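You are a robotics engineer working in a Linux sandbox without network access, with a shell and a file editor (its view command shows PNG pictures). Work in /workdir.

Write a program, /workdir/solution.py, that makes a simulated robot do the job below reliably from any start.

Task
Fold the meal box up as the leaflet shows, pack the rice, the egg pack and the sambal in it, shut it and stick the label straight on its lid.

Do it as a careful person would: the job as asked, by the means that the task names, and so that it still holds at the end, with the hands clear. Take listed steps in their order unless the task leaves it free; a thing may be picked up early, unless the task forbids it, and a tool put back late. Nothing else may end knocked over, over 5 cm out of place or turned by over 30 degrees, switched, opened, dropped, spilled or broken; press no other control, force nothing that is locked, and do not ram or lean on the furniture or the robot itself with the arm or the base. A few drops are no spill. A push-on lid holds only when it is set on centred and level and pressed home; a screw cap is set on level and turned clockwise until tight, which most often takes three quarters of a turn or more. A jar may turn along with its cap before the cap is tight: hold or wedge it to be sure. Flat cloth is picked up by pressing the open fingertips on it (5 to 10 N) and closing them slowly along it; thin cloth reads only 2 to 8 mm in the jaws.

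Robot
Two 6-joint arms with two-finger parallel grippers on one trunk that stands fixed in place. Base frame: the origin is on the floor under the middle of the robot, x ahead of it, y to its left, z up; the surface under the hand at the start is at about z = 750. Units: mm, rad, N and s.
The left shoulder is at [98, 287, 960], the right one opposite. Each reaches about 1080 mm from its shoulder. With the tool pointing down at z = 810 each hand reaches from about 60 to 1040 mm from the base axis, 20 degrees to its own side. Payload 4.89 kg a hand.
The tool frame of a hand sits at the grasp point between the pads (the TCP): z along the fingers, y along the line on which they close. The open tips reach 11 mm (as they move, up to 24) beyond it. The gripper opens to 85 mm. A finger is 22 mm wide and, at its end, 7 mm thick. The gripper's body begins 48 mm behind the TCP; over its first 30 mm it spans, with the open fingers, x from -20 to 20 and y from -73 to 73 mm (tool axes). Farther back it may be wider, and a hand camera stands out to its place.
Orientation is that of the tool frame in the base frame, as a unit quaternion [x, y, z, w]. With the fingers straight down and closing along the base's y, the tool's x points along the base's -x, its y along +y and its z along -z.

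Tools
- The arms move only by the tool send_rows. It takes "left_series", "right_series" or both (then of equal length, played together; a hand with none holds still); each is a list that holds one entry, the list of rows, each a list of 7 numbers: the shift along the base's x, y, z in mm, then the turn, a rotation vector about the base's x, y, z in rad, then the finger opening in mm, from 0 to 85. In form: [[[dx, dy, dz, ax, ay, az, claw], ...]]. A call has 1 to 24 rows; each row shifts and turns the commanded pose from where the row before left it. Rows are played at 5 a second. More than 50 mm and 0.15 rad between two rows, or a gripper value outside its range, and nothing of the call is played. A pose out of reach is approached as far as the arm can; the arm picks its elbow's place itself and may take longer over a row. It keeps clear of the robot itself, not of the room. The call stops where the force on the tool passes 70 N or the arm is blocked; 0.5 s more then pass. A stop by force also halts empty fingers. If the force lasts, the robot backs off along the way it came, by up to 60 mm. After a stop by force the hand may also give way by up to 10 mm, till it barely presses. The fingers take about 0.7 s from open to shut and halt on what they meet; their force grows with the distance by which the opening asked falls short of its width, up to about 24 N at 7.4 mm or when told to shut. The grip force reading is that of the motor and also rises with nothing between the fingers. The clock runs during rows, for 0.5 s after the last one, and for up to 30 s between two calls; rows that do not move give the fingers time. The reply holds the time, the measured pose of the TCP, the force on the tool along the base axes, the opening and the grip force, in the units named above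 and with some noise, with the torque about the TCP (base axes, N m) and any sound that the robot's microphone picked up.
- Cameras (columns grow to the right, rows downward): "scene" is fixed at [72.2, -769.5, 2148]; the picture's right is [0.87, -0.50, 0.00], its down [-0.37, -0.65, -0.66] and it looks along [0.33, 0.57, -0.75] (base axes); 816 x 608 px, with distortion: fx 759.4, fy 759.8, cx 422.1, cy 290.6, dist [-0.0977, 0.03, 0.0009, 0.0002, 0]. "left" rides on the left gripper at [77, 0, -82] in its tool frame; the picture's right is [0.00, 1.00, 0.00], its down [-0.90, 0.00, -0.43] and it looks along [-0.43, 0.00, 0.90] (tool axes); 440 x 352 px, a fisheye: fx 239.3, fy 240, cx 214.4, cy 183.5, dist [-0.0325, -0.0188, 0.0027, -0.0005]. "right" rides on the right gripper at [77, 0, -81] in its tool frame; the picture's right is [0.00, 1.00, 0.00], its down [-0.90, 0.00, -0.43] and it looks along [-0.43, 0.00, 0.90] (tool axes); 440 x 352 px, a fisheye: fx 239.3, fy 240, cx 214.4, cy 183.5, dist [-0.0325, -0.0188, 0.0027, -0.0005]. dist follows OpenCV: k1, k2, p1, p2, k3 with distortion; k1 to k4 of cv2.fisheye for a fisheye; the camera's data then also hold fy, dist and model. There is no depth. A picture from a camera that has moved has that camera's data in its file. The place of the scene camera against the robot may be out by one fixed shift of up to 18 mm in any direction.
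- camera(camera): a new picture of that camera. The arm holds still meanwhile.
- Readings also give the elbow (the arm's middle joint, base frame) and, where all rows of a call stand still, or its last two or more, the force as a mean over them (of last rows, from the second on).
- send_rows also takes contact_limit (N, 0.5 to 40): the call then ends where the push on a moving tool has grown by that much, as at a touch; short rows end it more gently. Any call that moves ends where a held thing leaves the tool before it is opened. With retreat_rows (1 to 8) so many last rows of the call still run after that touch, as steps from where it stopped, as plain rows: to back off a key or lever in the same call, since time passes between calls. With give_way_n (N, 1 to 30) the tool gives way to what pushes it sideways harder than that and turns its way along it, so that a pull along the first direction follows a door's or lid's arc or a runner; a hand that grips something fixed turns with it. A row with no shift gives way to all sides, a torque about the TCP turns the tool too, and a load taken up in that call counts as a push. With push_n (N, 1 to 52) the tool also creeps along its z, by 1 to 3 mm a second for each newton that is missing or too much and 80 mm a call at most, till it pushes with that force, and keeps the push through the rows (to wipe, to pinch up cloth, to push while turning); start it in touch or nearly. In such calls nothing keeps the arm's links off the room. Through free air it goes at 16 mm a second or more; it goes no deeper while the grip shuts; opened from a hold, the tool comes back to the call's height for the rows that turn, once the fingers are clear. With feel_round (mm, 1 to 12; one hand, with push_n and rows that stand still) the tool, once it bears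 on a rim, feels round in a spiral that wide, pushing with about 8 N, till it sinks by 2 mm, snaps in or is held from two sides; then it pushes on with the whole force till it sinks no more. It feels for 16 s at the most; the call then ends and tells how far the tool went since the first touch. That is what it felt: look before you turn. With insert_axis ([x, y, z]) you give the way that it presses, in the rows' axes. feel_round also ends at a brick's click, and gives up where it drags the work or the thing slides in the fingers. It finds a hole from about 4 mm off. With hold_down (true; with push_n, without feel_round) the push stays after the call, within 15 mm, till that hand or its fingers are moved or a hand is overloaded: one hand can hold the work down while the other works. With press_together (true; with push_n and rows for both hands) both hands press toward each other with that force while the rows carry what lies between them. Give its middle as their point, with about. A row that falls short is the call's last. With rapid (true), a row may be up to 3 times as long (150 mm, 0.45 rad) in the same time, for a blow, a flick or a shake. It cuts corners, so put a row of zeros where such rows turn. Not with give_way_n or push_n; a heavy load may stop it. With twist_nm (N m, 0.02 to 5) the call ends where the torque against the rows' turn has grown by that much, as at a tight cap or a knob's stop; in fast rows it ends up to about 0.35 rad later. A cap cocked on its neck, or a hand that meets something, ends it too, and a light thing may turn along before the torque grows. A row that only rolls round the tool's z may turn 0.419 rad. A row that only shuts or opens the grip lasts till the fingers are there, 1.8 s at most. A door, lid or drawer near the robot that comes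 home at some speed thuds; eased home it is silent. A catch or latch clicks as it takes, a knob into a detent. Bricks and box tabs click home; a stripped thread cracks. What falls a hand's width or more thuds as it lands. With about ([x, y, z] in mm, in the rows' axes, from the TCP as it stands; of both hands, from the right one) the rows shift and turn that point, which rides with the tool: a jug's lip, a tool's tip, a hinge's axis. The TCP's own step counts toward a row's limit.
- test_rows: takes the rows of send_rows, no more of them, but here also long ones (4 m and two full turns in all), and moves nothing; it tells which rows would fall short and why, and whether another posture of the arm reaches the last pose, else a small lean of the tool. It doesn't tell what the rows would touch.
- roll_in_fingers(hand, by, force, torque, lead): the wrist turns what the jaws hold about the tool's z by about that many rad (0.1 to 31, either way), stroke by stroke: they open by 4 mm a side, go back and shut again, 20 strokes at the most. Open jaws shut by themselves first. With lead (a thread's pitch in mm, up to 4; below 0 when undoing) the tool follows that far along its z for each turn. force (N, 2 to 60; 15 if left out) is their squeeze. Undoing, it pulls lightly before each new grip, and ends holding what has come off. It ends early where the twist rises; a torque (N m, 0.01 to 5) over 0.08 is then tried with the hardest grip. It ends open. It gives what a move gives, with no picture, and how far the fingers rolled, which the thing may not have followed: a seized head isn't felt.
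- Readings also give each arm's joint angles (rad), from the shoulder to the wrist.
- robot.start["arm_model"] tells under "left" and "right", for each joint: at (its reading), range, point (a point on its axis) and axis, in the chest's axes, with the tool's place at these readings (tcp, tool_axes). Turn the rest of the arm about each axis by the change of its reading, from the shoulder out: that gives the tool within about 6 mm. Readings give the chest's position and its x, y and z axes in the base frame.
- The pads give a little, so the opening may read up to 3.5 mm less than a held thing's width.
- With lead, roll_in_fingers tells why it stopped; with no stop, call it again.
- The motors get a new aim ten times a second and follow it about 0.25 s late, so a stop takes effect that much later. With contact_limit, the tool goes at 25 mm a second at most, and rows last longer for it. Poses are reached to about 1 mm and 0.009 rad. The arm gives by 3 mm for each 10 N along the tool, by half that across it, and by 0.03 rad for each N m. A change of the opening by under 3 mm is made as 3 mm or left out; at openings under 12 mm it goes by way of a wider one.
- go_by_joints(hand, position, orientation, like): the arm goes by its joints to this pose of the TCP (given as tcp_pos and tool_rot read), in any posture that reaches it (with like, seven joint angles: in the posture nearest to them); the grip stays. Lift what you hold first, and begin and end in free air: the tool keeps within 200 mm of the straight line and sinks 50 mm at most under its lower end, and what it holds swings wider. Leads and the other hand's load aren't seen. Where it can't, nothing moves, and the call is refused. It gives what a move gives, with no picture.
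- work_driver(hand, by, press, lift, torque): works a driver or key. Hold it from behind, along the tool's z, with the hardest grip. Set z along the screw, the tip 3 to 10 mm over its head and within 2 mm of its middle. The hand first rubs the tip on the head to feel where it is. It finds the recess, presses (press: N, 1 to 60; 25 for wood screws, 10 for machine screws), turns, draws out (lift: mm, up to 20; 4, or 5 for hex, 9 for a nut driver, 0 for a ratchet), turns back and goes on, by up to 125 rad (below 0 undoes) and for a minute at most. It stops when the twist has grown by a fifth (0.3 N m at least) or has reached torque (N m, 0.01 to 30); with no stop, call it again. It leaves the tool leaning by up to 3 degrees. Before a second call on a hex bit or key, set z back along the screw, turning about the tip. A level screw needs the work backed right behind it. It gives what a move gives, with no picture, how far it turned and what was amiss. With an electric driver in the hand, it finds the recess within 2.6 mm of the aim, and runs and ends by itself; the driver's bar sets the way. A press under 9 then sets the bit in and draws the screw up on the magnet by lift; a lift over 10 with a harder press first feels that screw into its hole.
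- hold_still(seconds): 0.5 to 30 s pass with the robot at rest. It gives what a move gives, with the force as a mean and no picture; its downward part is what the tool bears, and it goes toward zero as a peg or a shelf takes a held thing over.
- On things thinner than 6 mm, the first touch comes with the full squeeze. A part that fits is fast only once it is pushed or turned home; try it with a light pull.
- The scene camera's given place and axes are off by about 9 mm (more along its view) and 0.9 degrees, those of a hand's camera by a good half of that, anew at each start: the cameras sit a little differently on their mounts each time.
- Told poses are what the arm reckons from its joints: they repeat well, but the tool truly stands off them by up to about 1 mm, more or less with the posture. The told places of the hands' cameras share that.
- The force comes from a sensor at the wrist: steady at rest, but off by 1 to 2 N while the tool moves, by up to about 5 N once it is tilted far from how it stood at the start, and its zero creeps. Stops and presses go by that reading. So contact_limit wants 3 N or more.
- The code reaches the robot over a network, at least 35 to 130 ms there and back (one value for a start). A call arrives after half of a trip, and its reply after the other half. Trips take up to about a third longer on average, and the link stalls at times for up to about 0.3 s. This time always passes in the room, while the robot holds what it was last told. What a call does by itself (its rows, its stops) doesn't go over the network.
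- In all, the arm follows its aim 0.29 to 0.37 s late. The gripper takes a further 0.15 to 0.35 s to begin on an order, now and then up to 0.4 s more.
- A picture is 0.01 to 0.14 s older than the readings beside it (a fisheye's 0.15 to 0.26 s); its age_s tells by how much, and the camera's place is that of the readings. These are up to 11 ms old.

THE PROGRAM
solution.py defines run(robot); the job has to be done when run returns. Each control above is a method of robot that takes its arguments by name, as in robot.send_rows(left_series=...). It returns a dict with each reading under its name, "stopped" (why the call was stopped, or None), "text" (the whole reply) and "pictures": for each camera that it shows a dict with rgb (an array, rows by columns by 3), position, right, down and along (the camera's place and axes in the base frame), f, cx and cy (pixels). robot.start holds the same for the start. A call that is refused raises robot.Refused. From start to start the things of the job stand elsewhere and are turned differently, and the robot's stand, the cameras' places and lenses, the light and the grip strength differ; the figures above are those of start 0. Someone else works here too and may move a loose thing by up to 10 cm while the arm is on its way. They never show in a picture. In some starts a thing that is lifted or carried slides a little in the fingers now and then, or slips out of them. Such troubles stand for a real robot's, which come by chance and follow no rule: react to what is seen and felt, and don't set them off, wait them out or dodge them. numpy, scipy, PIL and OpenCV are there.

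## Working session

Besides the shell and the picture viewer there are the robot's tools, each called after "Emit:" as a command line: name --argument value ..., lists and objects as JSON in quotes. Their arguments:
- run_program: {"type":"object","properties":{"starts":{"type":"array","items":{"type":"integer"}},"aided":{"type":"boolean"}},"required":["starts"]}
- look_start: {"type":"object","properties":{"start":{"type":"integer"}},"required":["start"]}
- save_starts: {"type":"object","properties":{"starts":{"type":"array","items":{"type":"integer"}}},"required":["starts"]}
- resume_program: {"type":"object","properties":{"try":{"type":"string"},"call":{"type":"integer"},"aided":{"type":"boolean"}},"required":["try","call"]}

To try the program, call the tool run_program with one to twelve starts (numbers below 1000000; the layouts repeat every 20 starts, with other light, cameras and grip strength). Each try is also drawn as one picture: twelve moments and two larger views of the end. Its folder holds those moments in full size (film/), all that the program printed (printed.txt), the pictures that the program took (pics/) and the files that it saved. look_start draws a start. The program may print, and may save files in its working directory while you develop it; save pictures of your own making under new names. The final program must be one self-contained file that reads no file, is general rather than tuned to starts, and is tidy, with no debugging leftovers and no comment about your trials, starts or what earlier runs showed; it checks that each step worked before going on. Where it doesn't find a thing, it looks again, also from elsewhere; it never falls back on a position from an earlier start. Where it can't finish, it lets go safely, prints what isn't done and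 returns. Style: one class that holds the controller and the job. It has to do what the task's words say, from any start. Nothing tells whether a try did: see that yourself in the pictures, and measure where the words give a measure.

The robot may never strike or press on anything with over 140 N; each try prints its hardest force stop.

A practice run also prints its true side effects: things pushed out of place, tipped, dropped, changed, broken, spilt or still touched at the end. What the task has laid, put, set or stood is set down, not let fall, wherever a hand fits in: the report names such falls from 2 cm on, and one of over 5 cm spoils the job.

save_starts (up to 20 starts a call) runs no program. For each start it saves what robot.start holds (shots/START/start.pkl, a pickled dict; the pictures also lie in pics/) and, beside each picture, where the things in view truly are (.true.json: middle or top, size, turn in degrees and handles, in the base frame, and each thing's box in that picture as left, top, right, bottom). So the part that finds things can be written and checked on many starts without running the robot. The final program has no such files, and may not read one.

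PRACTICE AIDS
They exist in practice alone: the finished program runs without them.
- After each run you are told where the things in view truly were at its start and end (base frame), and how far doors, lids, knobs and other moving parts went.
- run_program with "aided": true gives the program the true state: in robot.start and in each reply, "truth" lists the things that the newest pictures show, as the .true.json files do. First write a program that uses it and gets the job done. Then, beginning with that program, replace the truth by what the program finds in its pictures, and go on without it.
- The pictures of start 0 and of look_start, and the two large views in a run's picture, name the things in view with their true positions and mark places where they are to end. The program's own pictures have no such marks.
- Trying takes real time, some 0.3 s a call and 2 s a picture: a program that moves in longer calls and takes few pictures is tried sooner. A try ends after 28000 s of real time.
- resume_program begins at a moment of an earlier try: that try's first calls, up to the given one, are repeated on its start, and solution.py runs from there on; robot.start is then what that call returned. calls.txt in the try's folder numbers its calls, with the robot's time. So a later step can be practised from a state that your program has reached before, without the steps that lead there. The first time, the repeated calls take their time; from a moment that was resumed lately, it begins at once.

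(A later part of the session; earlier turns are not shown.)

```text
truly, at the start (base frame, mm): meal box middle [422.0, 36.0, 751.0], turned -87.0 degrees; rice middle [573.0, 299.0, 768.0], turned -12.0 degrees; meal box inside top [426.0, 36.0, 753.0], turned -87.0 degrees; egg pack middle [590.0, 382.0, 768.0], turned -12.0 degrees; sambal middle [607.0, 460.0, 767.0], turned -12.0 degrees; label middle [501.0, -329.0, 825.0], turned -92.0 degrees; meal board middle [591.0, 387.0, 765.0], turned -12.0 degrees; meal box right back ear middle [525.0, -80.0, 751.0], turned to 0.0 degrees (shut 90.0, open 0.0); meal box left inner wall middle [409.0, 250.0, 751.0], turned to 0.0 degrees (shut 90.0, open 0.0); meal box right lid wing middle [621.0, -67.0, 751.0], turned to 0.0 degrees (shut 90.0, open 0.0); meal box right outer wall middle [430.0, -99.0, 751.0], turned to -0.0 degrees (shut 90.0, open 0.0); meal box left wall top middle [411.0, 210.0, 751.0], turned to 0.0 degrees (shut 90.0, open 0.0); meal box back wall middle [519.0, 42.0, 751.0], turned to -0.0 degrees (shut 90.0, open 0.0); meal box right wall top middle [432.0, -139.0, 751.0], turned to 0.0 degrees (shut 90.0, open 0.0); meal box lid middle [614.0, 47.0, 751.0], turned to -0.0 degrees (shut 90.0, open 0.0); meal box right inner wall middle [435.0, -178.0, 751.0], turned to 0.0 degrees (shut 90.0, open 0.0)
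truly, at the end (base frame, mm): meal box middle [484.0, 15.0, 751.0], turned -57.0 degrees; rice middle [469.0, 67.0, 763.0], turned 31.0 degrees; meal box inside top [488.0, 18.0, 753.0], turned -57.0 degrees; egg pack middle [530.0, -19.0, 763.0], turned 33.0 degrees; sambal middle [465.0, -10.0, 762.0], turned 33.0 degrees; label middle [501.0, -329.0, 825.0], turned -92.0 degrees; meal box lid middle [590.0, 83.0, 866.0], turned to -0.7 degrees (shut 90.0, open 0.0); meal box right inner wall middle [551.0, -88.0, 838.0], turned to 71.5 degrees (shut 90.0, open 0.0); meal box tuck flap middle [636.0, 113.0, 938.0], turned to -21.5 degrees (shut 90.0, open 0.0); meal box front wall middle [431.0, -19.0, 788.0], turned to 85.3 degrees (shut 90.0, open 0.0); meal box right lid wing middle [651.0, -13.0, 867.0], turned to 1.3 degrees (shut 90.0, open 0.0); meal box left lid wing middle [528.0, 179.0, 866.0], turned to 0.7 degrees (shut 90.0, open 0.0); meal box back wall middle [550.0, 58.0, 784.0], turned to 60.8 degrees (shut 90.0, open 0.0); meal box left back ear middle [477.0, 126.0, 795.0], turned to 86.1 degrees (shut 90.0, open 0.0); meal box right back ear middle [583.0, -37.0, 795.0], turned to 84.2 degrees (shut 90.0, open 0.0); meal box right front ear middle [506.0, -86.0, 789.0], turned to 86.3 degrees (shut 90.0, open 0.0)
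truly, parts that move: meal box right back ear turns from 90 (shut) to 0 (open) degrees: 0 at the start, -50.1 to 147.8 on the way, 84.2 at the end; meal box left inner wall turns from 90 (shut) to 0 (open) degrees: 0 at the start, 0 to 1.1 on the way, 0.9 at the end; meal box right lid wing turns from 90 (shut) to 0 (open) degrees: 0 at the start, 0 to 11.1 on the way, 1.3 at the end; meal box right outer wall turns from 90 (shut) to 0 (open) degrees: -0 at the start, -0 to 91.8 on the way, 49.6 at the end; meal box left wall top turns from 90 (shut) to 0 (open) degrees: 0 at the start, -0.2 to 1.1 on the way, 0.9 at the end; meal box back wall turns from 90 (shut) to 0 (open) degrees: -0 at the start, -0 to 154.5 on the way, 60.8 at the end; meal box right wall top turns from 90 (shut) to 0 (open) degrees: 0 at the start, -0.7 to 32.7 on the way, 14.9 at the end; meal box lid turns from 90 (shut) to 0 (open) degrees: -0 at the start, -1.3 to 14.6 on the way, -0.7 at the end
last: labelled real 1624

start 7: the program ran to its end; ended at 611 s after 389 calls; force stops 0; side effects: none; picture: runs/054_start7/film.png
truly, at the start (base frame, mm): meal box middle [376.0, -76.0, 751.0], turned -86.0 degrees; rice middle [647.0, 336.0, 768.0], turned 163.0 degrees; meal box inside top [380.0, -76.0, 753.0], turned -86.0 degrees; egg pack middle [622.0, 255.0, 768.0], turned 163.0 degrees; sambal middle [598.0, 179.0, 767.0], turned 163.0 degrees; label middle [530.0, -462.0, 825.0], turned -79.0 degrees; meal board middle [620.0, 250.0, 765.0], turned 163.0 degrees; meal box right lid wing middle [576.0, -177.0, 751.0], turned to 0.0 degrees (shut 90.0, open 0.0); meal box right back ear middle [480.0, -191.0, 751.0], turned to 0.0 degrees (shut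 90.0, open 0.0); meal box left lid wing middle [561.0, 51.0, 751.0], turned to 0.0 degrees (shut 90.0, open 0.0); meal box lid middle [568.0, -63.0, 751.0], turned to -0.0 degrees (shut 90.0, open 0.0); meal box tuck flap middle [660.0, -57.0, 751.0], turned to -0.0 degrees (shut 90.0, open 0.0); meal box leaflet middle [882.0, -105.0, 883.0], turned -88.0 degrees; meal box back wall middle [473.0, -70.0, 751.0], turned to -0.0 degrees (shut 90.0, open 0.0); label feeder middle [567.0, -455.0, 787.0], turned -79.0 degrees; meal box left back ear middle [464.0, 52.0, 751.0], turned to 0.0 degrees (shut 90.0, open 0.0)
truly, at the end (base frame, mm): egg pack middle [617.0, 275.0, 768.0], turned 166.0 degrees; label middle [551.0, -87.0, 824.0], turned -104.0 degrees; meal box lid middle [553.0, -65.0, 822.0], turned to 91.5 degrees (shut 90.0, open 0.0); meal box left wall top middle [570.0, 29.0, 825.0], turned to 85.2 degrees (shut 90.0, open 0.0); meal box right wall top middle [535.0, -158.0, 825.0], turned to 88.5 degrees (shut 90.0, open 0.0); meal box back wall middle [611.0, -76.0, 788.0], turned to 90.8 degrees (shut 90.0, open 0.0); meal box tuck flap middle [496.0, -54.0, 787.0], turned to 88.1 degrees (shut 90.0, open 0.0); meal box front wall middle [492.0, -53.0, 788.0], turned to 89.4 degrees (shut 90.0, open 0.0); meal box right lid wing middle [538.0, -151.0, 795.0], turned to 89.2 degrees (shut 90.0, open 0.0); meal box left inner wall middle [569.0, 25.0, 789.0], turned to 94.2 degrees (shut 90.0, open 0.0); meal box left outer wall middle [571.0, 32.0, 788.0], turned to 89.6 degrees (shut 90.0, open 0.0); meal box right inner wall middle [535.0, -155.0, 789.0], turned to 91.0 degrees (shut 90.0, open 0.0); meal box right outer wall middle [534.0,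 -162.0, 788.0], turned to 89.6 degrees (shut 90.0, open 0.0); label feeder middle [567.0, -455.0, 787.0], turned -79.0 degrees; meal box leaflet middle [882.0, -105.0, 883.0], turned -88.0 degrees; meal board middle [620.0, 250.0, 765.0], turned 163.0 degrees
truly, parts that move: meal box right lid wing turns from 90 (shut) to 0 (open) degrees: 0 at the start, 0 to 150.9 on the way, 89.2 at the end; meal box right back ear turns from 90 (shut) to 0 (open) degrees: 0 at the start, -54.3 to 151.2 on the way, 89.5 at the end; meal box left lid wing turns from 90 (shut) to 0 (open) degrees: 0 at the start, 0 to 151.5 on the way, 89.2 at the end; meal box lid turns from 90 (shut) to 0 (open) degrees: -0 at the start, -1.8 to 91.5 on the way, 91.5 at the end; meal box tuck flap turns from 90 (shut) to 0 (open) degrees: -0 at the start, -1.3 to 121.3 on the way, 88.1 at the end; meal box back wall turns from 90 (shut) to 0 (open) degrees: -0 at the start, -0 to 155.7 on the way, 90.8 at the end; meal box left back ear turns from 90 (shut) to 0 (open) degrees: 0 at the start, -54.3 to 151.4 on the way, 89.6 at the end; meal box right inner wall turns from 90 (shut) to 0 (open) degrees: 0 at the start, 0 to 137.4 on the way, 91 at the end
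last: labelled real 1712

start 9: the program ran to its end; ended at 566 s after 367 calls; force stops 0; side effects: meal label is still touched; picture: runs/054_start9/film.png
truly, at the start (base frame, mm): meal box middle [561.0, -30.0, 751.0], turned -74.0 degrees; rice middle [478.0, 290.0, 768.0], turned -58.0 degrees; meal box inside top [565.0, -29.0, 753.0], turned -74.0 degrees; egg pack middle [550.0, 335.0, 768.0], turned -58.0 degrees; sambal middle [618.0, 377.0, 767.0], turned -58.0 degrees; label middle [641.0, -390.0, 825.0], turned -103.0 degrees; meal box right wall top middle [608.0, -198.0, 751.0], turned to 0.0 degrees (shut 90.0, open 0.0); meal box right inner wall middle [619.0, -236.0, 751.0], turned to 0.0 degrees (shut 90.0, open 0.0); meal box right outer wall middle [598.0, -160.0, 751.0], turned to -0.0 degrees (shut 90.0, open 0.0); meal box right front ear middle [502.0, -173.0, 751.0], turned to -0.0 degrees (shut 90.0, open 0.0); meal box right back ear middle [686.0, -122.0, 751.0], turned to 0.0 degrees (shut 90.0, open 0.0); label feeder middle [677.0, -399.0, 787.0], turned -103.0 degrees; meal box front wall middle [468.0, -56.0, 751.0], turned to 0.0 degrees (shut 90.0, open 0.0); meal board middle [555.0, 337.0, 765.0], turned -58.0 degrees; meal box back wall middle [655.0, -4.0, 751.0], turned to -0.0 degrees (shut 90.0, open 0.0); meal box right lid wing middle [777.0, -88.0, 751.0], turned to 0.0 degrees (shut 90.0, open 0.0)
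truly, at the end (base frame, mm): meal box middle [684.0, 1.0, 752.0], turned -84.0 degrees; rice middle [694.0, 58.0, 764.0], turned 3.0 degrees; meal box inside top [688.0, 2.0, 754.0], turned -84.0 degrees; egg pack middle [710.0, -48.0, 764.0], turned 8.0 degrees; sambal middle [657.0, -10.0, 763.0], turned 6.0 degrees; label middle [648.0, -237.0, 923.0], turned -163.0 degrees; meal box lid middle [801.0, 13.0, 871.0], turned to 4.2 degrees (shut 90.0, open 0.0); meal box tuck flap middle [837.0, 16.0, 955.0], turned to 0.6 degrees (shut 90.0, open 0.0); meal box left wall top middle [674.0, 96.0, 826.0], turned to 87.2 degrees (shut 90.0, open 0.0); meal box right inner wall middle [696.0, -125.0, 840.0], turned to 69.5 degrees (shut 90.0, open 0.0); meal box left lid wing middle [789.0, 126.0, 872.0], turned to 0.8 degrees (shut 90.0, open 0.0); meal box front wall middle [622.0, -5.0, 788.0], turned to 87.5 degrees (shut 90.0, open 0.0); meal box right lid wing middle [813.0, -101.0, 870.0], turned to -0.0 degrees (shut 90.0, open 0.0); meal box left inner wall middle [675.0, 92.0, 790.0], turned to 92.3 degrees (shut 90.0, open 0.0); meal box back wall middle [761.0, 9.0, 785.0], turned to 62.3 degrees (shut 90.0, open 0.0); meal box right wall top middle [699.0, -146.0, 810.0], turned to 10.5 degrees (shut 90.0, open 0.0)
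truly, parts that move: meal box right wall top turns from 90 (shut) to 0 (open) degrees: 0 at the start, -0.3 to 24.9 on the way, 10.5 at the end; meal box right inner wall turns from 90 (shut) to 0 (open) degrees: 0 at the start, -0.3 to 134.5 on the way, 69.5 at the end; meal box right outer wall turns from 90 (shut) to 0 (open) degrees: -0 at the start, -0.3 to 90.2 on the way, 49.3 at the end; meal box right front ear turns from 90 (shut) to 0 (open) degrees: -0 at the start, -9 to 154.7 on the way, 84.6 at the end; meal box right back ear turns from 90 (shut) to 0 (open) degrees: 0 at the start, -46.1 to 147.1 on the way, 83.4 at the end; meal box front wall turns from 90 (shut) to 0 (open) degrees: 0 at the start, 0 to 147.7 on the way, 87.5 at the end; meal box back wall turns from 90 (shut) to 0 (open) degrees: -0 at the start, -0 to 153.4 on the way, 62.3 at the end; meal box right lid wing turns from 90 (shut) to 0 (open) degrees: 0 at the start, 0 to 0 on the way, -0 at the end
last: labelled real 1567

start 11: the program ran to its end; ended at 606 s after 396 calls; force stops 1, the hardest at 70 N; side effects: none; picture: runs/054_start11/film.png
truly, at the start (base frame, mm): meal box middle [505.0, -77.0, 751.0], turned -127.0 degrees; rice middle [556.0, 254.0, 768.0], turned 48.0 degrees; meal box inside top [508.0, -80.0, 753.0], turned -127.0 degrees; egg pack middle [492.0, 311.0, 768.0], turned 48.0 degrees; sambal middle [432.0, 364.0, 767.0], turned 48.0 degrees; label middle [624.0, -431.0, 825.0], turned -84.0 degrees; meal board middle [489.0, 314.0, 765.0], turned 48.0 degrees; meal box right lid wing middle [591.0, -284.0, 751.0], turned to 0.0 degrees (shut 90.0, open 0.0); meal box right back ear middle [509.0, -232.0, 751.0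], turned to 0.0 degrees (shut 90.0, open 0.0); meal box back wall middle [583.0, -135.0, 751.0], turned to -0.0 degrees (shut 90.0, open 0.0); meal box lid middle [659.0, -192.0, 751.0], turned to -0.0 degrees (shut 90.0, open 0.0); meal box tuck flap middle [733.0, -247.0, 751.0], turned to -0.0 degrees (shut 90.0, open 0.0); meal box right outer wall middle [424.0, -186.0, 751.0], turned to -0.0 degrees (shut 90.0, open 0.0); meal box right wall top middle [400.0, -218.0, 751.0], turned to 0.0 degrees (shut 90.0, open 0.0); label feeder middle [661.0, -427.0, 787.0], turned -84.0 degrees; meal box left lid wing middle [727.0, -100.0, 751.0], turned to 0.0 degrees (shut 90.0, open 0.0)
truly, at the end (base frame, mm): label middle [546.0, -77.0, 824.0], turned -92.0 degrees; meal box lid middle [543.0, -54.0, 822.0], turned to 92.4 degrees (shut 90.0, open 0.0); meal box right wall top middle [541.0, -149.0, 824.0], turned to 91.3 degrees (shut 90.0, open 0.0); meal box tuck flap middle [484.0, -54.0, 787.0], turned to 87.1 degrees (shut 90.0, open 0.0); meal box back wall middle [602.0, -54.0, 788.0], turned to 89.9 degrees (shut 90.0, open 0.0); meal box front wall middle [480.0, -54.0, 788.0], turned to 88.2 degrees (shut 90.0, open 0.0); meal box right lid wing middle [544.0, -142.0, 795.0], turned to 89.2 degrees (shut 90.0, open 0.0); meal box right inner wall middle [541.0, -146.0, 788.0], turned to 88.1 degrees (shut 90.0, open 0.0); meal box right outer wall middle [541.0, -153.0, 788.0], turned to 89.6 degrees (shut 90.0, open 0.0); meal box right front ear middle [507.0, -149.0, 788.0], turned to 89.5 degrees (shut 90.0, open 0.0); meal box left back ear middle [575.0, 43.0, 787.0], turned to 85.3 degrees (shut 90.0, open 0.0); meal box left front ear middle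 [481.0, 68.0, 787.0], turned to 2.0 degrees (shut 90.0, open 0.0); meal box left outer wall middle [542.0, 81.0, 752.0], turned to 0.0 degrees (shut 90.0, open 0.0); label feeder middle [660.0, -428.0, 787.0], turned -84.0 degrees; meal box left wall top middle [542.0, 121.0, 752.0], turned to -0.1 degrees (shut 90.0, open 0.0); meal box left inner wall middle [542.0, 160.0, 752.0], turned to 0.1 degrees (shut 90.0, open 0.0)
truly, parts that move: meal box right lid wing turns from 90 (shut) to 0 (open) degrees: 0 at the start, 0 to 150.1 on the way, 89.2 at the end; meal box right back ear turns from 90 (shut) to 0 (open) degrees: 0 at the start, -46.9 to 147.6 on the way, 89.5 at the end; meal box back wall turns from 90 (shut) to 0 (open) degrees: -0 at the start, -0 to 153.6 on the way, 89.9 at the end; meal box lid turns from 90 (shut) to 0 (open) degrees: -0 at the start, -0 to 92.4 on the way, 92.4 at the end; meal box tuck flap turns from 90 (shut) to 0 (open) degrees: -0 at the start, -5.1 to 121.8 on the way, 87.1 at the end; meal box right outer wall turns from 90 (shut) to 0 (open) degrees: -0 at the start, -0.5 to 90.4 on the way, 89.6 at the end; meal box right wall top turns from 90 (shut) to 0 (open) degrees: 0 at the start, -0.8 to 92.5 on the way, 91.3 at the end; meal box left lid wing turns from 90 (shut) to 0 (open) degrees: 0 at the start, 0 to 146.2 on the way, 83.1 at the end
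last: labelled real 1841

start 13: the program ran to its end; ended at 584 s after 397 calls; force stops 4, the hardest at 94 N; side effects: none; picture: runs/054_start13/film.png
truly, at the start (base frame, mm): meal box middle [404.0, 126.0, 751.0], turned -97.0 degrees; rice middle [576.0, 403.0, 768.0], turned -91.0 degrees; meal box inside top [408.0, 126.0, 753.0], turned -97.0 degrees; egg pack middle [661.0, 401.0, 768.0], turned -91.0 degrees; sambal middle [741.0, 399.0, 767.0], turned -91.0 degrees; label middle [600.0, -230.0, 825.0], turned -116.0 degrees; meal box right lid wing middle [582.0, -10.0, 751.0], turned to 0.0 degrees (shut 90.0, open 0.0); meal box right back ear middle [485.0, -6.0, 751.0], turned to 0.0 degrees (shut 90.0, open 0.0); meal box lid middle [595.0, 104.0, 751.0], turned to -0.0 degrees (shut 90.0, open 0.0); meal box back wall middle [500.0, 115.0, 751.0], turned to -0.0 degrees (shut 90.0, open 0.0); meal box tuck flap middle [686.0, 94.0, 751.0], turned to -0.0 degrees (shut 90.0, open 0.0); meal box left inner wall middle [428.0, 339.0, 751.0], turned to 0.0 degrees (shut 90.0, open 0.0); meal box right outer wall middle [388.0, -8.0, 751.0], turned to -0.0 degrees (shut 90.0, open 0.0); meal board middle [666.0, 401.0, 765.0], turned -91.0 degrees; meal box right wall top middle [384.0, -48.0, 751.0], turned to 0.0 degrees (shut 90.0, open 0.0); meal box left wall top middle [424.0, 300.0, 751.0], turned to 0.0 degrees (shut 90.0, open 0.0)
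truly, at the end (base frame, mm): meal box middle [589.0, 63.0, 809.0], turned -90.0 degrees; rice middle [462.0, 104.0, 760.0], turned -16.0 degrees; meal box inside top [592.0, 62.0, 806.0], turned -90.0 degrees; egg pack middle [340.0, -31.0, 760.0], turned -176.0 degrees; sambal middle [466.0, -30.0, 759.0], turned 53.0 degrees; label middle [582.0, 38.0, 863.0], turned -90.0 degrees; meal box front wall middle [606.0, 62.0, 877.0], turned to 91.4 degrees (shut 90.0, open 0.0); meal box right front ear middle [612.0, -34.0, 851.0], turned to 87.7 degrees (shut 90.0, open 0.0); meal box right outer wall middle [612.0, -63.0, 817.0], turned to 42.9 degrees (shut 90.0, open 0.0); meal box left outer wall middle [616.0, 185.0, 818.0], turned to 49.2 degrees (shut 90.0, open 0.0); meal box right inner wall middle [661.0, -62.0, 832.0], turned to 69.7 degrees (shut 90.0, open 0.0); meal box left inner wall middle [666.0, 178.0, 833.0], turned to 70.2 degrees (shut 90.0, open 0.0); meal box right wall top middle [639.0, -90.0, 825.0], turned to 32.9 degrees (shut 90.0, open 0.0); meal box left wall top middle [646.0, 209.0, 827.0], turned to 30.5 degrees (shut 90.0, open 0.0); label feeder middle [634.0, -261.0, 787.0], turned -117.0 degrees; meal box lid middle [739.0, 62.0, 752.0], turned to 0.1 degrees (shut 90.0, open 0.0)
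truly, parts that move: meal box right lid wing turns from 90 (shut) to 0 (open) degrees: 0 at the start, 0 to 11.5 on the way, 0.1 at the end; meal box right back ear turns from 90 (shut) to 0 (open) degrees: 0 at the start, -42.7 to 147.6 on the way, 83.6 at the end; meal box lid turns from 90 (shut) to 0 (open) degrees: -0 at the start, -1 to 14.5 on the way, 0.1 at the end; meal box back wall turns from 90 (shut) to 0 (open) degrees: -0 at the start, -0 to 152.5 on the way, 72.4 at the end; meal box tuck flap turns from 90 (shut) to 0 (open) degrees: -0 at the start, -6.9 to 2.6 on the way, 1.5 at the end; meal box left inner wall turns from 90 (shut) to 0 (open) degrees: 0 at the start, 0 to 138.1 on the way, 70.2 at the end; meal box right outer wall turns from 90 (shut) to 0 (open) degrees: -0 at the start, -0 to 90.3 on the way, 42.9 at the end; meal box right wall top turns from 90 (shut) to 0 (open) degrees: 0 at the start, -0.1 to 67.9 on the way, 32.9 at the end
last: labelled real 1720

start 14: the program ran to its end; ended at 565 s after 362 calls; force stops 0; side effects: none; picture: runs/054_start14/film.png
truly, at the start (base frame, mm): meal box middle [546.0, -25.0, 751.0], turned -63.0 degrees; rice middle [682.0, 287.0, 768.0], turned -7.0 degrees; meal box inside top [549.0, -23.0, 753.0], turned -63.0 degrees; egg pack middle [692.0, 371.0, 768.0], turned -7.0 degrees; sambal middle [702.0, 450.0, 767.0], turned -7.0 degrees; label middle [680.0, -339.0, 825.0], turned -69.0 degrees; label feeder middle [714.0, -326.0, 787.0], turned -69.0 degrees; meal box right inner wall middle [643.0, -216.0, 751.0], turned to 0.0 degrees (shut 90.0, open 0.0); meal box right wall top middle [625.0, -181.0, 751.0], turned to 0.0 degrees (shut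 90.0, open 0.0); meal box right outer wall middle [607.0, -145.0, 751.0], turned to -0.0 degrees (shut 90.0, open 0.0); meal box right back ear middle [686.0, -91.0, 751.0], turned to 0.0 degrees (shut 90.0, open 0.0); meal board middle [693.0, 376.0, 765.0], turned -7.0 degrees; meal box right front ear middle [516.0, -177.0, 751.0], turned to -0.0 degrees (shut 90.0, open 0.0); meal box right lid wing middle [769.0, -40.0, 751.0], turned to 0.0 degrees (shut 90.0, open 0.0); meal box leaflet middle [962.0, -79.0, 883.0], turned -94.0 degrees; meal box back wall middle [632.0, 19.0, 751.0], turned to -0.0 degrees (shut 90.0, open 0.0)
truly, at the end (base frame, mm): label middle [529.0, -92.0, 824.0], turned -91.0 degrees; meal box lid middle [529.0, -71.0, 822.0], turned to 91.5 degrees (shut 90.0, open 0.0); meal box left wall top middle [529.0, 25.0, 825.0], turned to 88.4 degrees (shut 90.0, open 0.0); meal box right wall top middle [527.0, -166.0, 824.0], turned to 91.7 degrees (shut 90.0, open 0.0); meal box back wall middle [588.0, -71.0, 788.0], turned to 90.8 degrees (shut 90.0, open 0.0); meal box tuck flap middle [470.0, -70.0, 787.0], turned to 88.1 degrees (shut 90.0, open 0.0); meal box front wall middle [467.0, -70.0, 788.0], turned to 89.4 degrees (shut 90.0, open 0.0); meal box left inner wall middle [529.0, 21.0, 789.0], turned to 91.1 degrees (shut 90.0, open 0.0); meal box right inner wall middle [527.0, -162.0, 788.0], turned to 87.7 degrees (shut 90.0, open 0.0); meal box left outer wall middle [529.0, 28.0, 788.0], turned to 89.6 degrees (shut 90.0, open 0.0); meal box right outer wall middle [527.0, -169.0, 788.0], turned to 89.6 degrees (shut 90.0, open 0.0); label feeder middle [713.0, -326.0, 787.0], turned -69.0 degrees; meal box leaflet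 middle [962.0, -79.0, 883.0], turned -94.0 degrees
truly, parts that move: meal box right inner wall turns from 90 (shut) to 0 (open) degrees: 0 at the start, 0 to 136.2 on the way, 87.7 at the end; meal box right wall top turns from 90 (shut) to 0 (open) degrees: 0 at the start, -0.8 to 92.7 on the way, 91.7 at the end; meal box right outer wall turns from 90 (shut) to 0 (open) degrees: -0 at the start, -0.3 to 90.3 on the way, 89.6 at the end; meal box right back ear turns from 90 (shut) to 0 (open) degrees: 0 at the start, -47.5 to 147.7 on the way, 89.5 at the end; meal box right front ear turns from 90 (shut) to 0 (open) degrees: -0 at the start, -29 to 153.8 on the way, 89.5 at the end; meal box right lid wing turns from 90 (shut) to 0 (open) degrees: 0 at the start, 0 to 152.4 on the way, 89.2 at the end; meal box back wall turns from 90 (shut) to 0 (open) degrees: -0 at the start, -0 to 153.8 on the way, 90.8 at the end; meal box left lid wing turns from 90 (shut) to 0 (open) degrees: 0 at the start, 0 to 148.1 on the way, 89.2 at the end
last: labelled real 1674

start 16: the program ran to its end; ended at 565 s after 365 calls; force stops 0; side effects: meal label is still touched; picture: runs/054_start16/film.png
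truly, at the start (base frame, mm): meal box middle [612.0, -19.0, 751.0], turned -121.0 degrees; rice middle [686.0, 296.0, 768.0], turned 105.0 degrees; meal box inside top [615.0, -21.0, 753.0], turned -121.0 degrees; egg pack middle [604.0, 273.0, 768.0], turned 105.0 degrees; sambal middle [527.0, 252.0, 767.0], turned 105.0 degrees; label middle [622.0, -443.0, 825.0], turned -91.0 degrees; meal box right wall top middle [522.0, -169.0, 751.0], turned to 0.0 degrees (shut 90.0, open 0.0); meal box right outer wall middle [542.0, -135.0, 751.0], turned to -0.0 degrees (shut 90.0, open 0.0); meal box right inner wall middle [502.0, -203.0, 751.0], turned to 0.0 degrees (shut 90.0, open 0.0); meal box right back ear middle [631.0, -173.0, 751.0], turned to 0.0 degrees (shut 90.0, open 0.0); meal box right front ear middle [467.0, -74.0, 751.0], turned to -0.0 degrees (shut 90.0, open 0.0); meal box back wall middle [695.0, -69.0, 751.0], turned to -0.0 degrees (shut 90.0, open 0.0); meal box right lid wing middle [718.0, -216.0, 751.0], turned to 0.0 degrees (shut 90.0, open 0.0); meal box front wall middle [529.0, 31.0, 751.0], turned to 0.0 degrees (shut 90.0, open 0.0); meal board middle [600.0, 272.0, 765.0], turned 105.0 degrees; meal box lid middle [777.0, -118.0, 751.0], turned to -0.0 degrees (shut 90.0, open 0.0)
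truly, at the end (base frame, mm): meal box middle [518.0, -48.0, 751.0], turned -103.0 degrees; rice middle [544.0, 0.0, 763.0], turned 165.0 degrees; meal box inside top [522.0, -49.0, 753.0], turned -103.0 degrees; egg pack middle [524.0, -106.0, 763.0], turned 168.0 degrees; sambal middle [487.0, -53.0, 762.0], turned 167.0 degrees; label middle [406.0, -240.0, 948.0], turned -95.0 degrees; meal box tuck flap middle [645.0, -77.0, 964.0], turned to -0.2 degrees (shut 90.0, open 0.0); meal box lid middle [619.0, -71.0, 876.0], turned to 4.9 degrees (shut 90.0, open 0.0); meal box right inner wall middle [490.0, -169.0, 841.0], turned to 69.2 degrees (shut 90.0, open 0.0); meal box left lid wing middle [645.0, 40.0, 876.0], turned to 0.1 degrees (shut 90.0, open 0.0); meal box right lid wing middle [593.0, -183.0, 876.0], turned to 0.1 degrees (shut 90.0, open 0.0); meal box left inner wall middle [546.0, 75.0, 835.0], turned to 78.6 degrees (shut 90.0, open 0.0); meal box back wall middle [590.0, -64.0, 786.0], turned to 68.6 degrees (shut 90.0, open 0.0); meal box right wall top middle [485.0, -190.0, 811.0], turned to 11.4 degrees (shut 90.0, open 0.0); meal box right back ear middle [543.0, -154.0, 794.0], turned to 84.3 degrees (shut 90.0, open 0.0); meal box left wall top middle [552.0, 99.0, 808.0], turned to 12.0 degrees (shut 90.0, open 0.0)
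truly, parts that move: meal box right wall top turns from 90 (shut) to 0 (open) degrees: 0 at the start, -0.2 to 26.9 on the way, 11.4 at the end; meal box right outer wall turns from 90 (shut) to 0 (open) degrees: -0 at the start, -0 to 92.2 on the way, 50.4 at the end; meal box right inner wall turns from 90 (shut) to 0 (open) degrees: 0 at the start, 0 to 133.7 on the way, 69.2 at the end; meal box right back ear turns from 90 (shut) to 0 (open) degrees: 0 at the start, -44.4 to 147.8 on the way, 84.3 at the end; meal box right front ear turns from 90 (shut) to 0 (open) degrees: -0 at the start, -0 to 0.6 on the way, 0.4 at the end; meal box back wall turns from 90 (shut) to 0 (open) degrees: -0 at the start, -0 to 152.9 on the way, 68.6 at the end; meal box right lid wing turns from 90 (shut) to 0 (open) degrees: 0 at the start, 0 to 10.8 on the way, 0.1 at the end; meal box front wall turns from 90 (shut) to 0 (open) degrees: 0 at the start, -0.5 to 0.8 on the way, 0.1 at the end
last: labelled real 1662

start 18: the program ran to its end; ended at 630 s after 395 calls; force stops 0; side effects: meal label is still touched; picture: runs/054_start18/film.png
truly, at the start (base frame, mm): meal box middle [601.0, -41.0, 751.0], turned -89.0 degrees; rice middle [749.0, 355.0, 768.0], turned 111.0 degrees; meal box inside top [605.0, -41.0, 753.0], turned -89.0 degrees; egg pack middle [670.0, 325.0, 768.0], turned 111.0 degrees; sambal middle [595.0, 296.0, 767.0], turned 111.0 degrees; label middle [636.0, -407.0, 825.0], turned -90.0 degrees; meal box right front ear middle [508.0, -166.0, 751.0], turned to -0.0 degrees (shut 90.0, open 0.0); meal box right outer wall middle [604.0, -176.0, 751.0], turned to -0.0 degrees (shut 90.0, open 0.0); meal box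 right wall top middle [605.0, -216.0, 751.0], turned to 0.0 degrees (shut 90.0, open 0.0); meal box front wall middle [504.0, -44.0, 751.0], turned to 0.0 degrees (shut 90.0, open 0.0); meal box right inner wall middle [606.0, -256.0, 751.0], turned to 0.0 degrees (shut 90.0, open 0.0); meal box right back ear middle [699.0, -161.0, 751.0], turned to 0.0 degrees (shut 90.0, open 0.0); meal box left inner wall middle [596.0, 173.0, 751.0], turned to 0.0 degrees (shut 90.0, open 0.0); meal box back wall middle [698.0, -39.0, 751.0], turned to -0.0 degrees (shut 90.0, open 0.0); meal box left wall top middle [597.0, 133.0, 751.0], turned to 0.0 degrees (shut 90.0, open 0.0); meal board middle [665.0, 323.0, 765.0], turned 111.0 degrees
truly, at the end (base frame, mm): meal box middle [567.0, -55.0, 751.0], turned -88.0 degrees; rice middle [580.0, -1.0, 763.0], turned -179.0 degrees; meal box inside top [571.0, -55.0, 753.0], turned -88.0 degrees; egg pack middle [590.0, -107.0, 763.0], turned -178.0 degrees; sambal middle [539.0, -67.0, 762.0], turned -178.0 degrees; label middle [511.0, -260.0, 955.0], turned -87.0 degrees; meal box left inner wall middle [563.0, 72.0, 827.0], turned to 88.1 degrees (shut 90.0, open 0.0); meal box right inner wall middle [571.0, -210.0, 799.0], turned to 87.1 degrees (shut 90.0, open 0.0); meal box left wall top middle [563.0, 99.0, 803.0], turned to 13.7 degrees (shut 90.0, open 0.0); meal box left outer wall middle [563.0, 70.0, 776.0], turned to 42.0 degrees (shut 90.0, open 0.0); meal box front wall middle [470.0, -58.0, 752.0], turned to 0.1 degrees (shut 90.0, open 0.0); meal box back wall middle [664.0, -53.0, 751.0], turned to -0.0 degrees (shut 90.0, open 0.0); meal box right outer wall middle [571.0, -190.0, 759.0], turned to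 11.3 degrees (shut 90.0, open 0.0); label feeder middle [672.0, -407.0, 787.0], turned -90.0 degrees; meal box left back ear middle [659.0, 69.0, 752.0], turned to 1.2 degrees (shut 90.0, open 0.0); meal box left front ear middle [468.0, 64.0, 752.0], turned to 1.2 degrees (shut 90.0, open 0.0)
truly, parts that move: meal box right front ear turns from 90 (shut) to 0 (open) degrees: -0 at the start, -0 to 0.9 on the way, 0.2 at the end; meal box right outer wall turns from 90 (shut) to 0 (open) degrees: -0 at the start, -0 to 88.4 on the way, 11.3 at the end; meal box right wall top turns from 90 (shut) to 0 (open) degrees: 0 at the start, -0.1 to 57 on the way, 26.4 at the end; meal box front wall turns from 90 (shut) to 0 (open) degrees: 0 at the start, 0 to 0.5 on the way, 0.1 at the end; meal box right inner wall turns from 90 (shut) to 0 (open) degrees: 0 at the start, 0 to 154.1 on the way, 87.1 at the end; meal box right back ear turns from 90 (shut) to 0 (open) degrees: 0 at the start, 0 to 0.6 on the way, 0.2 at the end; meal box left inner wall turns from 90 (shut) to 0 (open) degrees: 0 at the start, 0 to 154.1 on the way, 88.1 at the end; meal box back wall turns from 90 (shut) to 0 (open) degrees: -0 at the start, -0.1 to -0 on the way, -0 at the end
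last: labelled real 1648

start 19: the program ran to its end; ended at 561 s after 373 calls; force stops 0; side effects: none; picture: runs/054_start19/film.png
truly, at the start (base frame, mm): meal box middle [464.0, -44.0, 751.0], turned -54.0 degrees; rice middle [730.0, 308.0, 768.0], turned 96.0 degrees; meal box inside top [467.0, -41.0, 753.0], turned -54.0 degrees; egg pack middle [645.0, 298.0, 768.0], turned 96.0 degrees; sambal middle [566.0, 289.0, 767.0], turned 96.0 degrees; label middle [548.0, -435.0, 825.0], turned -88.0 degrees; meal board middle [640.0, 298.0, 765.0], turned 96.0 degrees; meal box right wall top middle [566.0, -186.0, 751.0], turned to 0.0 degrees (shut 90.0, open 0.0); meal box right inner wall middle [589.0, -218.0, 751.0], turned to 0.0 degrees (shut 90.0, open 0.0); meal box right outer wall middle [543.0, -154.0, 751.0], turned to -0.0 degrees (shut 90.0, open 0.0); meal box right back ear middle [613.0, -88.0, 751.0], turned to 0.0 degrees (shut 90.0, open 0.0); meal box right front ear middle [457.0, -199.0, 751.0], turned to -0.0 degrees (shut 90.0, open 0.0); meal box right lid wing middle [687.0, -25.0, 751.0], turned to 0.0 degrees (shut 90.0, open 0.0); meal box tuck flap middle [695.0, 121.0, 751.0], turned to -0.0 degrees (shut 90.0, open 0.0); meal box left lid wing middle [554.0, 161.0, 751.0], turned to 0.0 degrees (shut 90.0, open 0.0); meal box back wall middle [543.0, 13.0, 751.0], turned to -0.0 degrees (shut 90.0, open 0.0)
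truly, at the end (base frame, mm): meal box middle [526.0, -52.0, 751.0], turned -90.0 degrees; rice middle [541.0, 2.0, 763.0], turned 179.0 degrees; meal box inside top [530.0, -52.0, 753.0], turned -90.0 degrees; sambal middle [498.0, -63.0, 762.0], turned -180.0 degrees; label middle [539.0, -74.0, 853.0], turned -91.0 degrees; meal box lid middle [534.0, -52.0, 854.0], turned to 59.1 degrees (shut 90.0, open 0.0); meal box tuck flap middle [456.0, -52.0, 865.0], turned to 64.1 degrees (shut 90.0, open 0.0); meal box left wall top middle [527.0, 43.0, 824.0], turned to 92.2 degrees (shut 90.0, open 0.0); meal box left inner wall middle [527.0, 39.0, 788.0], turned to 87.2 degrees (shut 90.0, open 0.0); meal box left outer wall middle [527.0, 46.0, 788.0], turned to 89.6 degrees (shut 90.0, open 0.0); meal box right lid wing middle [520.0, -140.0, 830.0], turned to 88.7 degrees (shut 90.0, open 0.0); meal box right wall top middle [526.0, -148.0, 825.0], turned to 88.2 degrees (shut 90.0, open 0.0); meal box right outer wall middle [526.0, -151.0, 788.0], turned to 89.6 degrees (shut 90.0, open 0.0); meal box front wall middle [430.0, -52.0, 752.0], turned to 0.1 degrees (shut 90.0, open 0.0); meal box left front ear middle [431.0, 70.0, 752.0], turned to 0.5 degrees (shut 90.0, open 0.0); meal box right front ear middle [430.0, -174.0, 752.0], turned to 0.7 degrees (shut 90.0, open 0.0)
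truly, parts that move: meal box right wall top turns from 90 (shut) to 0 (open) degrees: 0 at the start, -0.6 to 89.3 on the way, 88.2 at the end; meal box right inner wall turns from 90 (shut) to 0 (open) degrees: 0 at the start, 0 to 137.6 on the way, 91.2 at the end; meal box right outer wall turns from 90 (shut) to 0 (open) degrees: -0 at the start, -0.4 to 90.4 on the way, 89.6 at the end; meal box right back ear turns from 90 (shut) to 0 (open) degrees: 0 at the start, -46.4 to 148.8 on the way, 89.6 at the end; meal box right front ear turns from 90 (shut) to 0 (open) degrees: -0 at the start, -0 to 0.8 on the way, 0.7 at the end; meal box right lid wing turns from 90 (shut) to 0 (open) degrees: 0 at the start, 0 to 150.8 on the way, 88.7 at the end; meal box tuck flap turns from 90 (shut) to 0 (open) degrees: -0 at the start, -3.6 to 121.1 on the way, 64.1 at the end; meal box left lid wing turns from 90 (shut) to 0 (open) degrees: 0 at the start, 0 to 152.7 on the way, 88.7 at the end
last: labelled real 1646
```

```bash
cd /workdir/runs; for n in 0 1 3 9 18 16; do echo "== $n"; grep -E -B1 -A2 "^landed" 054_start$n/log.txt | grep -E "^(landed|edge |back lift |front lift |side lift |  +>>)" | cut -c1-150 | head -16; done
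```

```text
== 0
landed #37 t=40.2 |l [243. 124.3 1.2] F[0.4 -0.3 0.3] w0 | 
edge #38 t=42.7 |l [230.3 120.2 2.6] F[2.2 -0.1 3.1] w0 | 
back lift #39 t=47.2 |l [165.4 119.7 134.3] F[0.4 0. 0.3] w0 | 
     >> ["stopped in row 8 (right hand): the force on the tool changed by as much as was asked; the commanded pose now lies on the row's line, as far 
landed #79 t=114.9 |r [-147. -22.3 -0.1] F[0.6 -0.2 4.5] w0 | 
edge #80 t=117.4 |r [-138.2 -21.5 0.1] F[-9.3 0.6 7.2] w0 | 
front lift #81 t=121.3 |l [-20.2 -0.4 7.5] F[-2.5 0.4 32.4] w31 |r [-113.4 -22.3 53.2] F[-8.3 -0.5 2.8] w0 | F=47
landed #176 t=275.6 |l [-1.2 265.4 18.3] F[-0.1 -0.1 0.3] w0 | 
edge #177 t=278.2 |l [-1.3 237.2 17.9] F[-0.2 -0.5 0.7] w0 | 
side lift #178 t=282.8 |l [-0.7 202.3 81. ] F[0.1 -0.4 0.3] w0 | 
     >> ["stopped in row 8 (right hand): the force on the tool changed by as much as was asked; the commanded pose now lies on the row's line, as far 
landed #202 t=321.2 |r [-1.1 -261.7 -0.1] F[1.5 0.3 2.3] w0 | 
edge #203 t=323.8 |r [-1.2 -253.9 -0.2] F[-1.1 -9.4 3.4] w0 | 
side lift #204 t=327.5 |r [-0.8 -217.1 63.4] F[0.6 -4.6 5.7] w0 | Rin=50 Rtop=11
== 1
     >> ["stopped in row 8 (right hand): the force on the tool changed by as much as was asked; the commanded pose now lies on the row's line, as far 
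landed #37 t=42.4 |r [243.7 -124.1 -0.1] F[-0. -0.4 3.9] w0 | 
edge #38 t=45.0 |r [238. -121.1 0. ] F[7.4 -3. 3.1] w0 | 
back lift #39 t=49.6 |r [172.8 -121.4 133.4] F[4.4 -0.8 2.9] w0 | Rwing=11 B=40 lid=14
     >> ["stopped in row 8 (right hand): the force on the tool changed by as much as was asked; the commanded pose now lies on the row's line, as far 
landed #78 t=116.8 |r [-147.1 -22. -0.1] F[-1.3 -1.2 4.8] w0 | 
edge #79 t=119.4 |r [-138.9 -22.1 0. ] F[-9.9 1. 3.3] w0 | 
front lift #80 t=123.3 |l [-20.2 0.1 7.8] F[-3.4 -2.2 32.2] w31 |r [-113.5 -22.4 54.2] F[-8.5 -1.8 4.2] w0 | F=48
     >> ["stopped in row 7 (left hand): the force on the tool changed by as much as was asked; the commanded pose now lies on the row's line, as far a
landed #172 t=277.3 |l [-1.1 260.4 -0.1] F[1.5 1.3 2.7] w0 | 
edge #173 t=279.9 |l [-0.9 254.4 0. ] F[1.5 10.9 2.1] w0 | 
side lift #174 t=283.6 |l [-0.5 217.4 63.7] F[1.3 5.3 5.1] w0 | Lin=50 Ltop=12
     >> ["stopped in row 8 (right hand): the force on the tool changed by as much as was asked; the commanded pose now lies on the row's line, as far 
landed #198 t=324.3 |r [-0.1 -260.9 0. ] F[0.9 -0.1 2.8] w0 | 
edge #199 t=326.9 |r [-0.7 -253.4 0. ] F[1.1 -11.6 3.6] w0 | 
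side lift #200 t=330.6 |r [-0.7 -217. 63.4] F[-0.7 -5. 6.2] w0 | Rin=50 Rtop=11
== 3
landed #46 t=49.9 |r [244.1 -123.8 0.4] F[-0.5 -0.7 0. ] w0 | 
edge #47 t=52.4 |r [230.5 -119.2 2.8] F[2. -0.9 2.9] w0 | 
back lift #48 t=56.8 |r [165.2 -118.6 134. ] F[1.1 0.1 0.2] w0 | 
     >> ["stopped in row 8 (right hand): the force on the tool changed by as much as was asked; the commanded pose now lies on the row's line, as far 
landed #87 t=119.0 |l [-21.4 -0.9 7.6] F[-4.3 -2.3 32.3] w31 |r [-147.3 -21.8 0. ] F[0.8 -0.9 4. ] w0 | 
edge #88 t=121.5 |r [-137.9 -22.2 -0.1] F[-11. -3. 6.3] w0 | 
front lift #89 t=125.3 |l [-20.7 -0.5 7.6] F[-1.3 -2.3 31.4] w31 |r [-112.4 -22. 54. ] F[-9. -2.1 4.7] w0 | F=48
     >> ["stopped in row 8 (left hand): the force on the tool changed by as much as was asked; the commanded pose now lies on the row's line, as far a
landed #192 t=287.7 |l [0.4 261.1 0. ] F[-2. 0.3 4.4] w0 |r [-3.1 -27.8 3.7] F[-3.3 -3.1 26.9] w0 | 
edge #193 t=290.1 |l [0.3 254.1 0.1] F[-1.5 11. 3.2] w0 | 
side lift #194 t=293.8 |l [0.5 216.6 63.7] F[-0.8 6.7 6.4] w0 | Lin=52 Ltop=10
     >> ["stopped in row 8 (right hand): the force on the tool changed by as much as was asked; the commanded pose now lies on the row's line, as far 
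landed #218 t=330.7 |l [-3.8 28.6 4.1] F[-6.6 -0.3 27.5] w0 |r [0.6 -260.5 -0.2] F[-1. -0.5 4.3] w0 | 
edge #219 t=333.2 |r [1.2 -254.5 -0.2] F[-1. -11.6 6.1] w0 | 
side lift #220 t=336.8 |r [1. -217.4 63.4] F[-0.1 -5.8 5. ] w0 | Rin=49 Rtop=12
== 9
     >> ["stopped in row 8 (left hand): the force on the tool changed by as much as was asked; the commanded pose now lies on the row's line, as far a
landed #37 t=40.9 |l [242.8 124. -0.2] F[-1.7 -1.3 3.9] w0 | 
edge #38 t=43.3 |l [238.2 122.6 -0.3] F[7. 4.2 2.3] w0 | 
back lift #39 t=47.8 |l [172.1 122.1 132.7] F[4.3 2.6 3.4] w0 | Lwing=12 B=38 lid=18
     >> ["stopped in row 8 (right hand): the force on the tool changed by as much as was asked; the commanded pose now lies on the row's line, as far 
landed #79 t=114.4 |l [-21. 0.5 7.3] F[-3. 1.3 30.5] w32 |r [-146.8 -22.1 0.3] F[-0. -0.5 3.8] w0 | 
edge #80 t=116.9 |r [-138.3 -22.1 0.6] F[-10.2 -0.9 7.2] w0 | 
front lift #81 t=120.8 |r [-113.2 -22.6 53.9] F[-9.1 -1.7 4.4] w0 | F=48
     >> ["stopped in row 8 (left hand): the force on the tool changed by as much as was asked; the commanded pose now lies on the row's line, as far a
landed #166 t=268.2 |l [-0.6 261.2 -0.3] F[-1.2 -1.3 4.1] w0 | 
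edge #167 t=270.7 |l [-0.2 253.8 -0.1] F[-2.1 10.7 4.6] w0 | 
side lift #168 t=274.3 |l [-0.1 216.5 63.7] F[-0.1 5. 5.8] w0 | Lin=51 Ltop=11
     >> ["stopped in row 8 (right hand): the force on the tool changed by as much as was asked; the commanded pose now lies on the row's line, as far 
landed #204 t=324.9 |r [-1.1 -262.5 0.4] F[-1.7 -1.7 4.3] w0 | 
edge #205 t=327.4 |r [-0.4 -254.3 0.4] F[1.7 -11.8 3.5] w0 | 
side lift #206 t=331.1 |r [-0.5 -215.4 62.8] F[-1.3 -3. 1.6] w0 | Rin=49 Rtop=15
== 18
landed #37 t=42.5 |r [243.2 -124.3 1.4] F[0.1 0.1 -0.3] w0 | 
edge #38 t=45.1 |r [230.3 -119.8 2.6] F[1.6 -0.6 1.9] w0 | 
back lift #39 t=49.7 |r [165.5 -119.7 134.6] F[0.4 0.3 -0.4] w0 | 
landed #78 t=118.7 |r [-146.5 -20.9 1.3] F[-0.2 0.2 0. ] w0 | 
edge #79 t=121.3 |r [-128.3 -21.7 2.7] F[-2.7 0.2 3.9] w0 | 
front lift #80 t=125.5 |r [-103.2 -22.4 55.2] F[-0. -0.2 -0.2] w0 | 
     >> ["stopped in row 6 (left hand): the force on the tool changed by as much as was asked; the commanded pose now lies on the row's line, as far a
landed #183 t=296.9 |l [-1.7 262.2 1.2] F[0.1 -0.5 2.6] w0 | 
edge #184 t=299.5 |l [-1.5 253.9 -0.6] F[-0.9 11.4 0.9] w0 | 
side lift #185 t=303.2 |l [-0.9 215.5 64. ] F[0.8 4.4 3.8] w0 | Lin=50 Ltop=13
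     >> ["stopped in row 8 (right hand): the force on the tool changed by as much as was asked; the commanded pose now lies on the row's line, as far 
landed #220 t=355.9 |r [-0.2 -260.3 -0.5] F[0.8 -0.1 4.1] w0 | 
edge #221 t=358.5 |r [-0.5 -254.7 -0.4] F[1.1 -10.5 4.2] w0 | 
side lift #222 t=362.3 |r [-0.9 -216.1 61.7] F[-0.4 -3.2 2.3] w0 | Rin=49 Rtop=14
== 16
     >> ["stopped in row 8 (right hand): the force on the tool changed by as much as was asked; the commanded pose now lies on the row's line, as far 
landed #37 t=40.1 |l [-20.6 0.1 7.3] F[-4.6 -4.3 32.2] w31 |r [243.5 -123.2 0.2] F[-2.6 0.4 5.2] w0 | 
edge #38 t=42.6 |r [238.1 -121.6 0.1] F[7.4 -5.3 2.2] w0 | 
back lift #39 t=47.1 |r [172.3 -121.3 132.7] F[3.9 -2.7 2.5] w0 | Rwing=11 B=37 lid=19
landed #78 t=115.8 |l [-20.3 -0.8 7.1] F[-2.4 -0.1 31.7] w31 |r [-146.9 -20.7 0.1] F[-0.7 0.3 0.2] w0 | 
edge #79 t=118.3 |r [-129.9 -20.5 2.7] F[-2.6 -1. 3.9] w0 | 
front lift #80 t=122.2 |r [-104.1 -20.9 55.1] F[-1.1 -0.1 -0.6] w0 | 
     >> ["stopped in row 8 (left hand): the force on the tool changed by as much as was asked; the commanded pose now lies on the row's line, as far a
landed #172 t=270.2 |l [0.6 260.5 -0.4] F[-0.8 -1.1 5.3] w0 | 
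edge #173 t=272.8 |l [1.4 254.2 0. ] F[-1.7 10.7 5. ] w0 | 
side lift #174 t=276.5 |l [1.1 217.3 63.4] F[-1.6 4.7 5.9] w0 | Lin=51 Ltop=11
     >> ["stopped in row 8 (right hand): the force on the tool changed by as much as was asked; the commanded pose now lies on the row's line, as far 
landed #201 t=316.7 |l [32.5 27.2 3.6] F[-3.8 0.5 28. ] w0 |r [-0. -261.6 -0.1] F[-3. 2. 5.1] w0 | 
edge #202 t=319.2 |r [0.3 -254.3 -0.3] F[-0.7 -9.7 2.9] w0 | 
side lift #203 t=322.9 |r [-0.1 -216.3 62.2] F[-0.1 -2.3 1.3] w0 | Rin=48 Rtop=15
```

```bash
cd /workdir/runs; grep -B8 -A1 "^landed #176" 054_start0/log.txt | cut -c1-330; echo; for n in 6 7 9 11 13 19; do echo "== $n"; grep -E "  +>>" 054_start$n/log.txt | grep -v "changed by as much" | cut -c1-200 | sort | uniq -c | sort -rn | head -8; done
```

```text
ear held #147 t=231.2 |l [-33.9 71.5 39.1] F[-0.1 0.6 2.8] w0 | Lfe=141 box[1. 0. 1.] yaw-1 tilt0
ear done #148 t=235.2 |l [-44.4 166.5 134.6] F[-0.7 -0.8 1.4] w0 |r [0.1 -227.7 0.3] F[-2.4 -1.2 29. ] w85 | Lfe=80 F=75 box[1. 0. 1.] yaw-1 tilt0
side held #154 t=245.6 |l [-10.8 243. 247.1] F[-0.2 -1. 1.3] w85 | 
front stood #158 t=251.6 |l [-72.3 -46.7 74.7] F[-0.3 -0.8 -0.1] w0 |r [0.7 -227.5 -0.2] F[-3.9 -2.3 27.8] w86 | 
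back stood #160 t=258.2 |l [68.1 123.8 171.3] F[-0.1 -1. 1.2] w0 | 
stood #161 t=260.1 |l [122.4 213.7 163.7] F[-0.1 -0.2 1.1] w0 | 
     >> ['stopped in row 2 (right hand): the held thing left the tool; the commanded pose is now the measured one']
held #171 t=270.8 |l [-1.2 265.4 147.9] F[-0.2 -0.8 0.7] w0 |r [-2.9 -28. 4. ] F[-5.5 -4.3 28.8] w0 | 
landed #176 t=275.6 |l [-1.2 265.4 18.3] F[-0.1 -0.1 0.3] w0 | 
edge #177 t=278.2 |l [-1.3 237.2 17.9] F[-0.2 -0.5 0.7] w0 | 

== 6
      1      >> ['stopped in row 18 (right hand): the held thing left the tool; the commanded pose is now the measured one']
      1      >> ['stopped in row 1 (right hand): the held thing left the tool; the commanded pose is now the measured one']
      1      >> ['stopped in row 1 (right hand): the force on the tool passed its limit at 70 N (the readings are from after the stop); the commanded pose is now the measured one']
== 7
      3      >> ['stopped in row 2 (left hand): the held thing left the tool; the commanded pose is now the measured one']
      2      >> ['stopped in row 2 (right hand): the held thing left the tool; the commanded pose is now the measured one']
      1      >> ['stopped in row 5 (left hand): the held thing left the tool; the commanded pose is now the measured one']
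      1      >> ['heard: click, click', 'stopped in row 5 (right hand): the held thing left the tool; the commanded pose is now the measured one']
      1      >> ['heard: click, click', 'stopped in row 5 (left hand): the held thing left the tool; the commanded pose is now the measured one']
== 9
      3      >> ['stopped in row 2 (right hand): the held thing left the tool; the commanded pose is now the measured one']
      2      >> ['stopped in row 2 (left hand): the held thing left the tool; the commanded pose is now the measured one']
      1      >> ['stopped in row 18 (left hand): the held thing left the tool; the commanded pose is now the measured one']
      1      >> ['heard: click, click', 'stopped in row 5 (left hand): the held thing left the tool; the commanded pose is now the measured one']
== 11
      3      >> ['stopped in row 2 (left hand): the held thing left the tool; the commanded pose is now the measured one']
      1      >> ['stopped in row 4 (left hand): the held thing left the tool; the commanded pose is now the measured one']
      1      >> ['stopped in row 3 (right hand): the held thing left the tool; the commanded pose is now the measured one']
      1      >> ['stopped in row 3 (left hand): the force on the tool passed its limit at 70 N (the readings are from after the stop); the commanded pose is now the measured one']
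      1      >> ['stopped in row 2 (right hand): the held thing left the tool; the commanded pose is now the measured one']
      1      >> ['heard: click, click']
== 13
      2      >> ['stopped in row 3 (left hand): the held thing left the tool; the commanded pose is now the measured one']
      1      >> ['stopped in row 8 (left hand): the force on the tool passed its limit at 94 N (the readings are from after the stop); the commanded pose is now the measured one']
      1      >> ['stopped in row 6 (left hand): the force on the tool passed its limit at 93 N (the readings are from after the stop); the commanded pose is now the measured one']
      1      >> ['stopped in row 6 (left hand): the force on the tool passed its limit at 85 N (the readings are from after the stop); the commanded pose is now the measured one']
      1      >> ['stopped in row 2 (left hand): the held thing left the tool; the commanded pose is now the measured one']
      1      >> ['stopped in row 18 (right hand): the held thing left the tool; the commanded pose is now the measured one']
      1      >> ['heard: thud', 'stopped in row 3 (left hand): the force on the tool passed its limit at 72 N (the readings are from after the stop); the commanded pose is now the measured one']
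== 19
      2      >> ['heard: click, click']
      1      >> ['stopped in row 3 (left hand): the held thing left the tool; the commanded pose is now the measured one']
```

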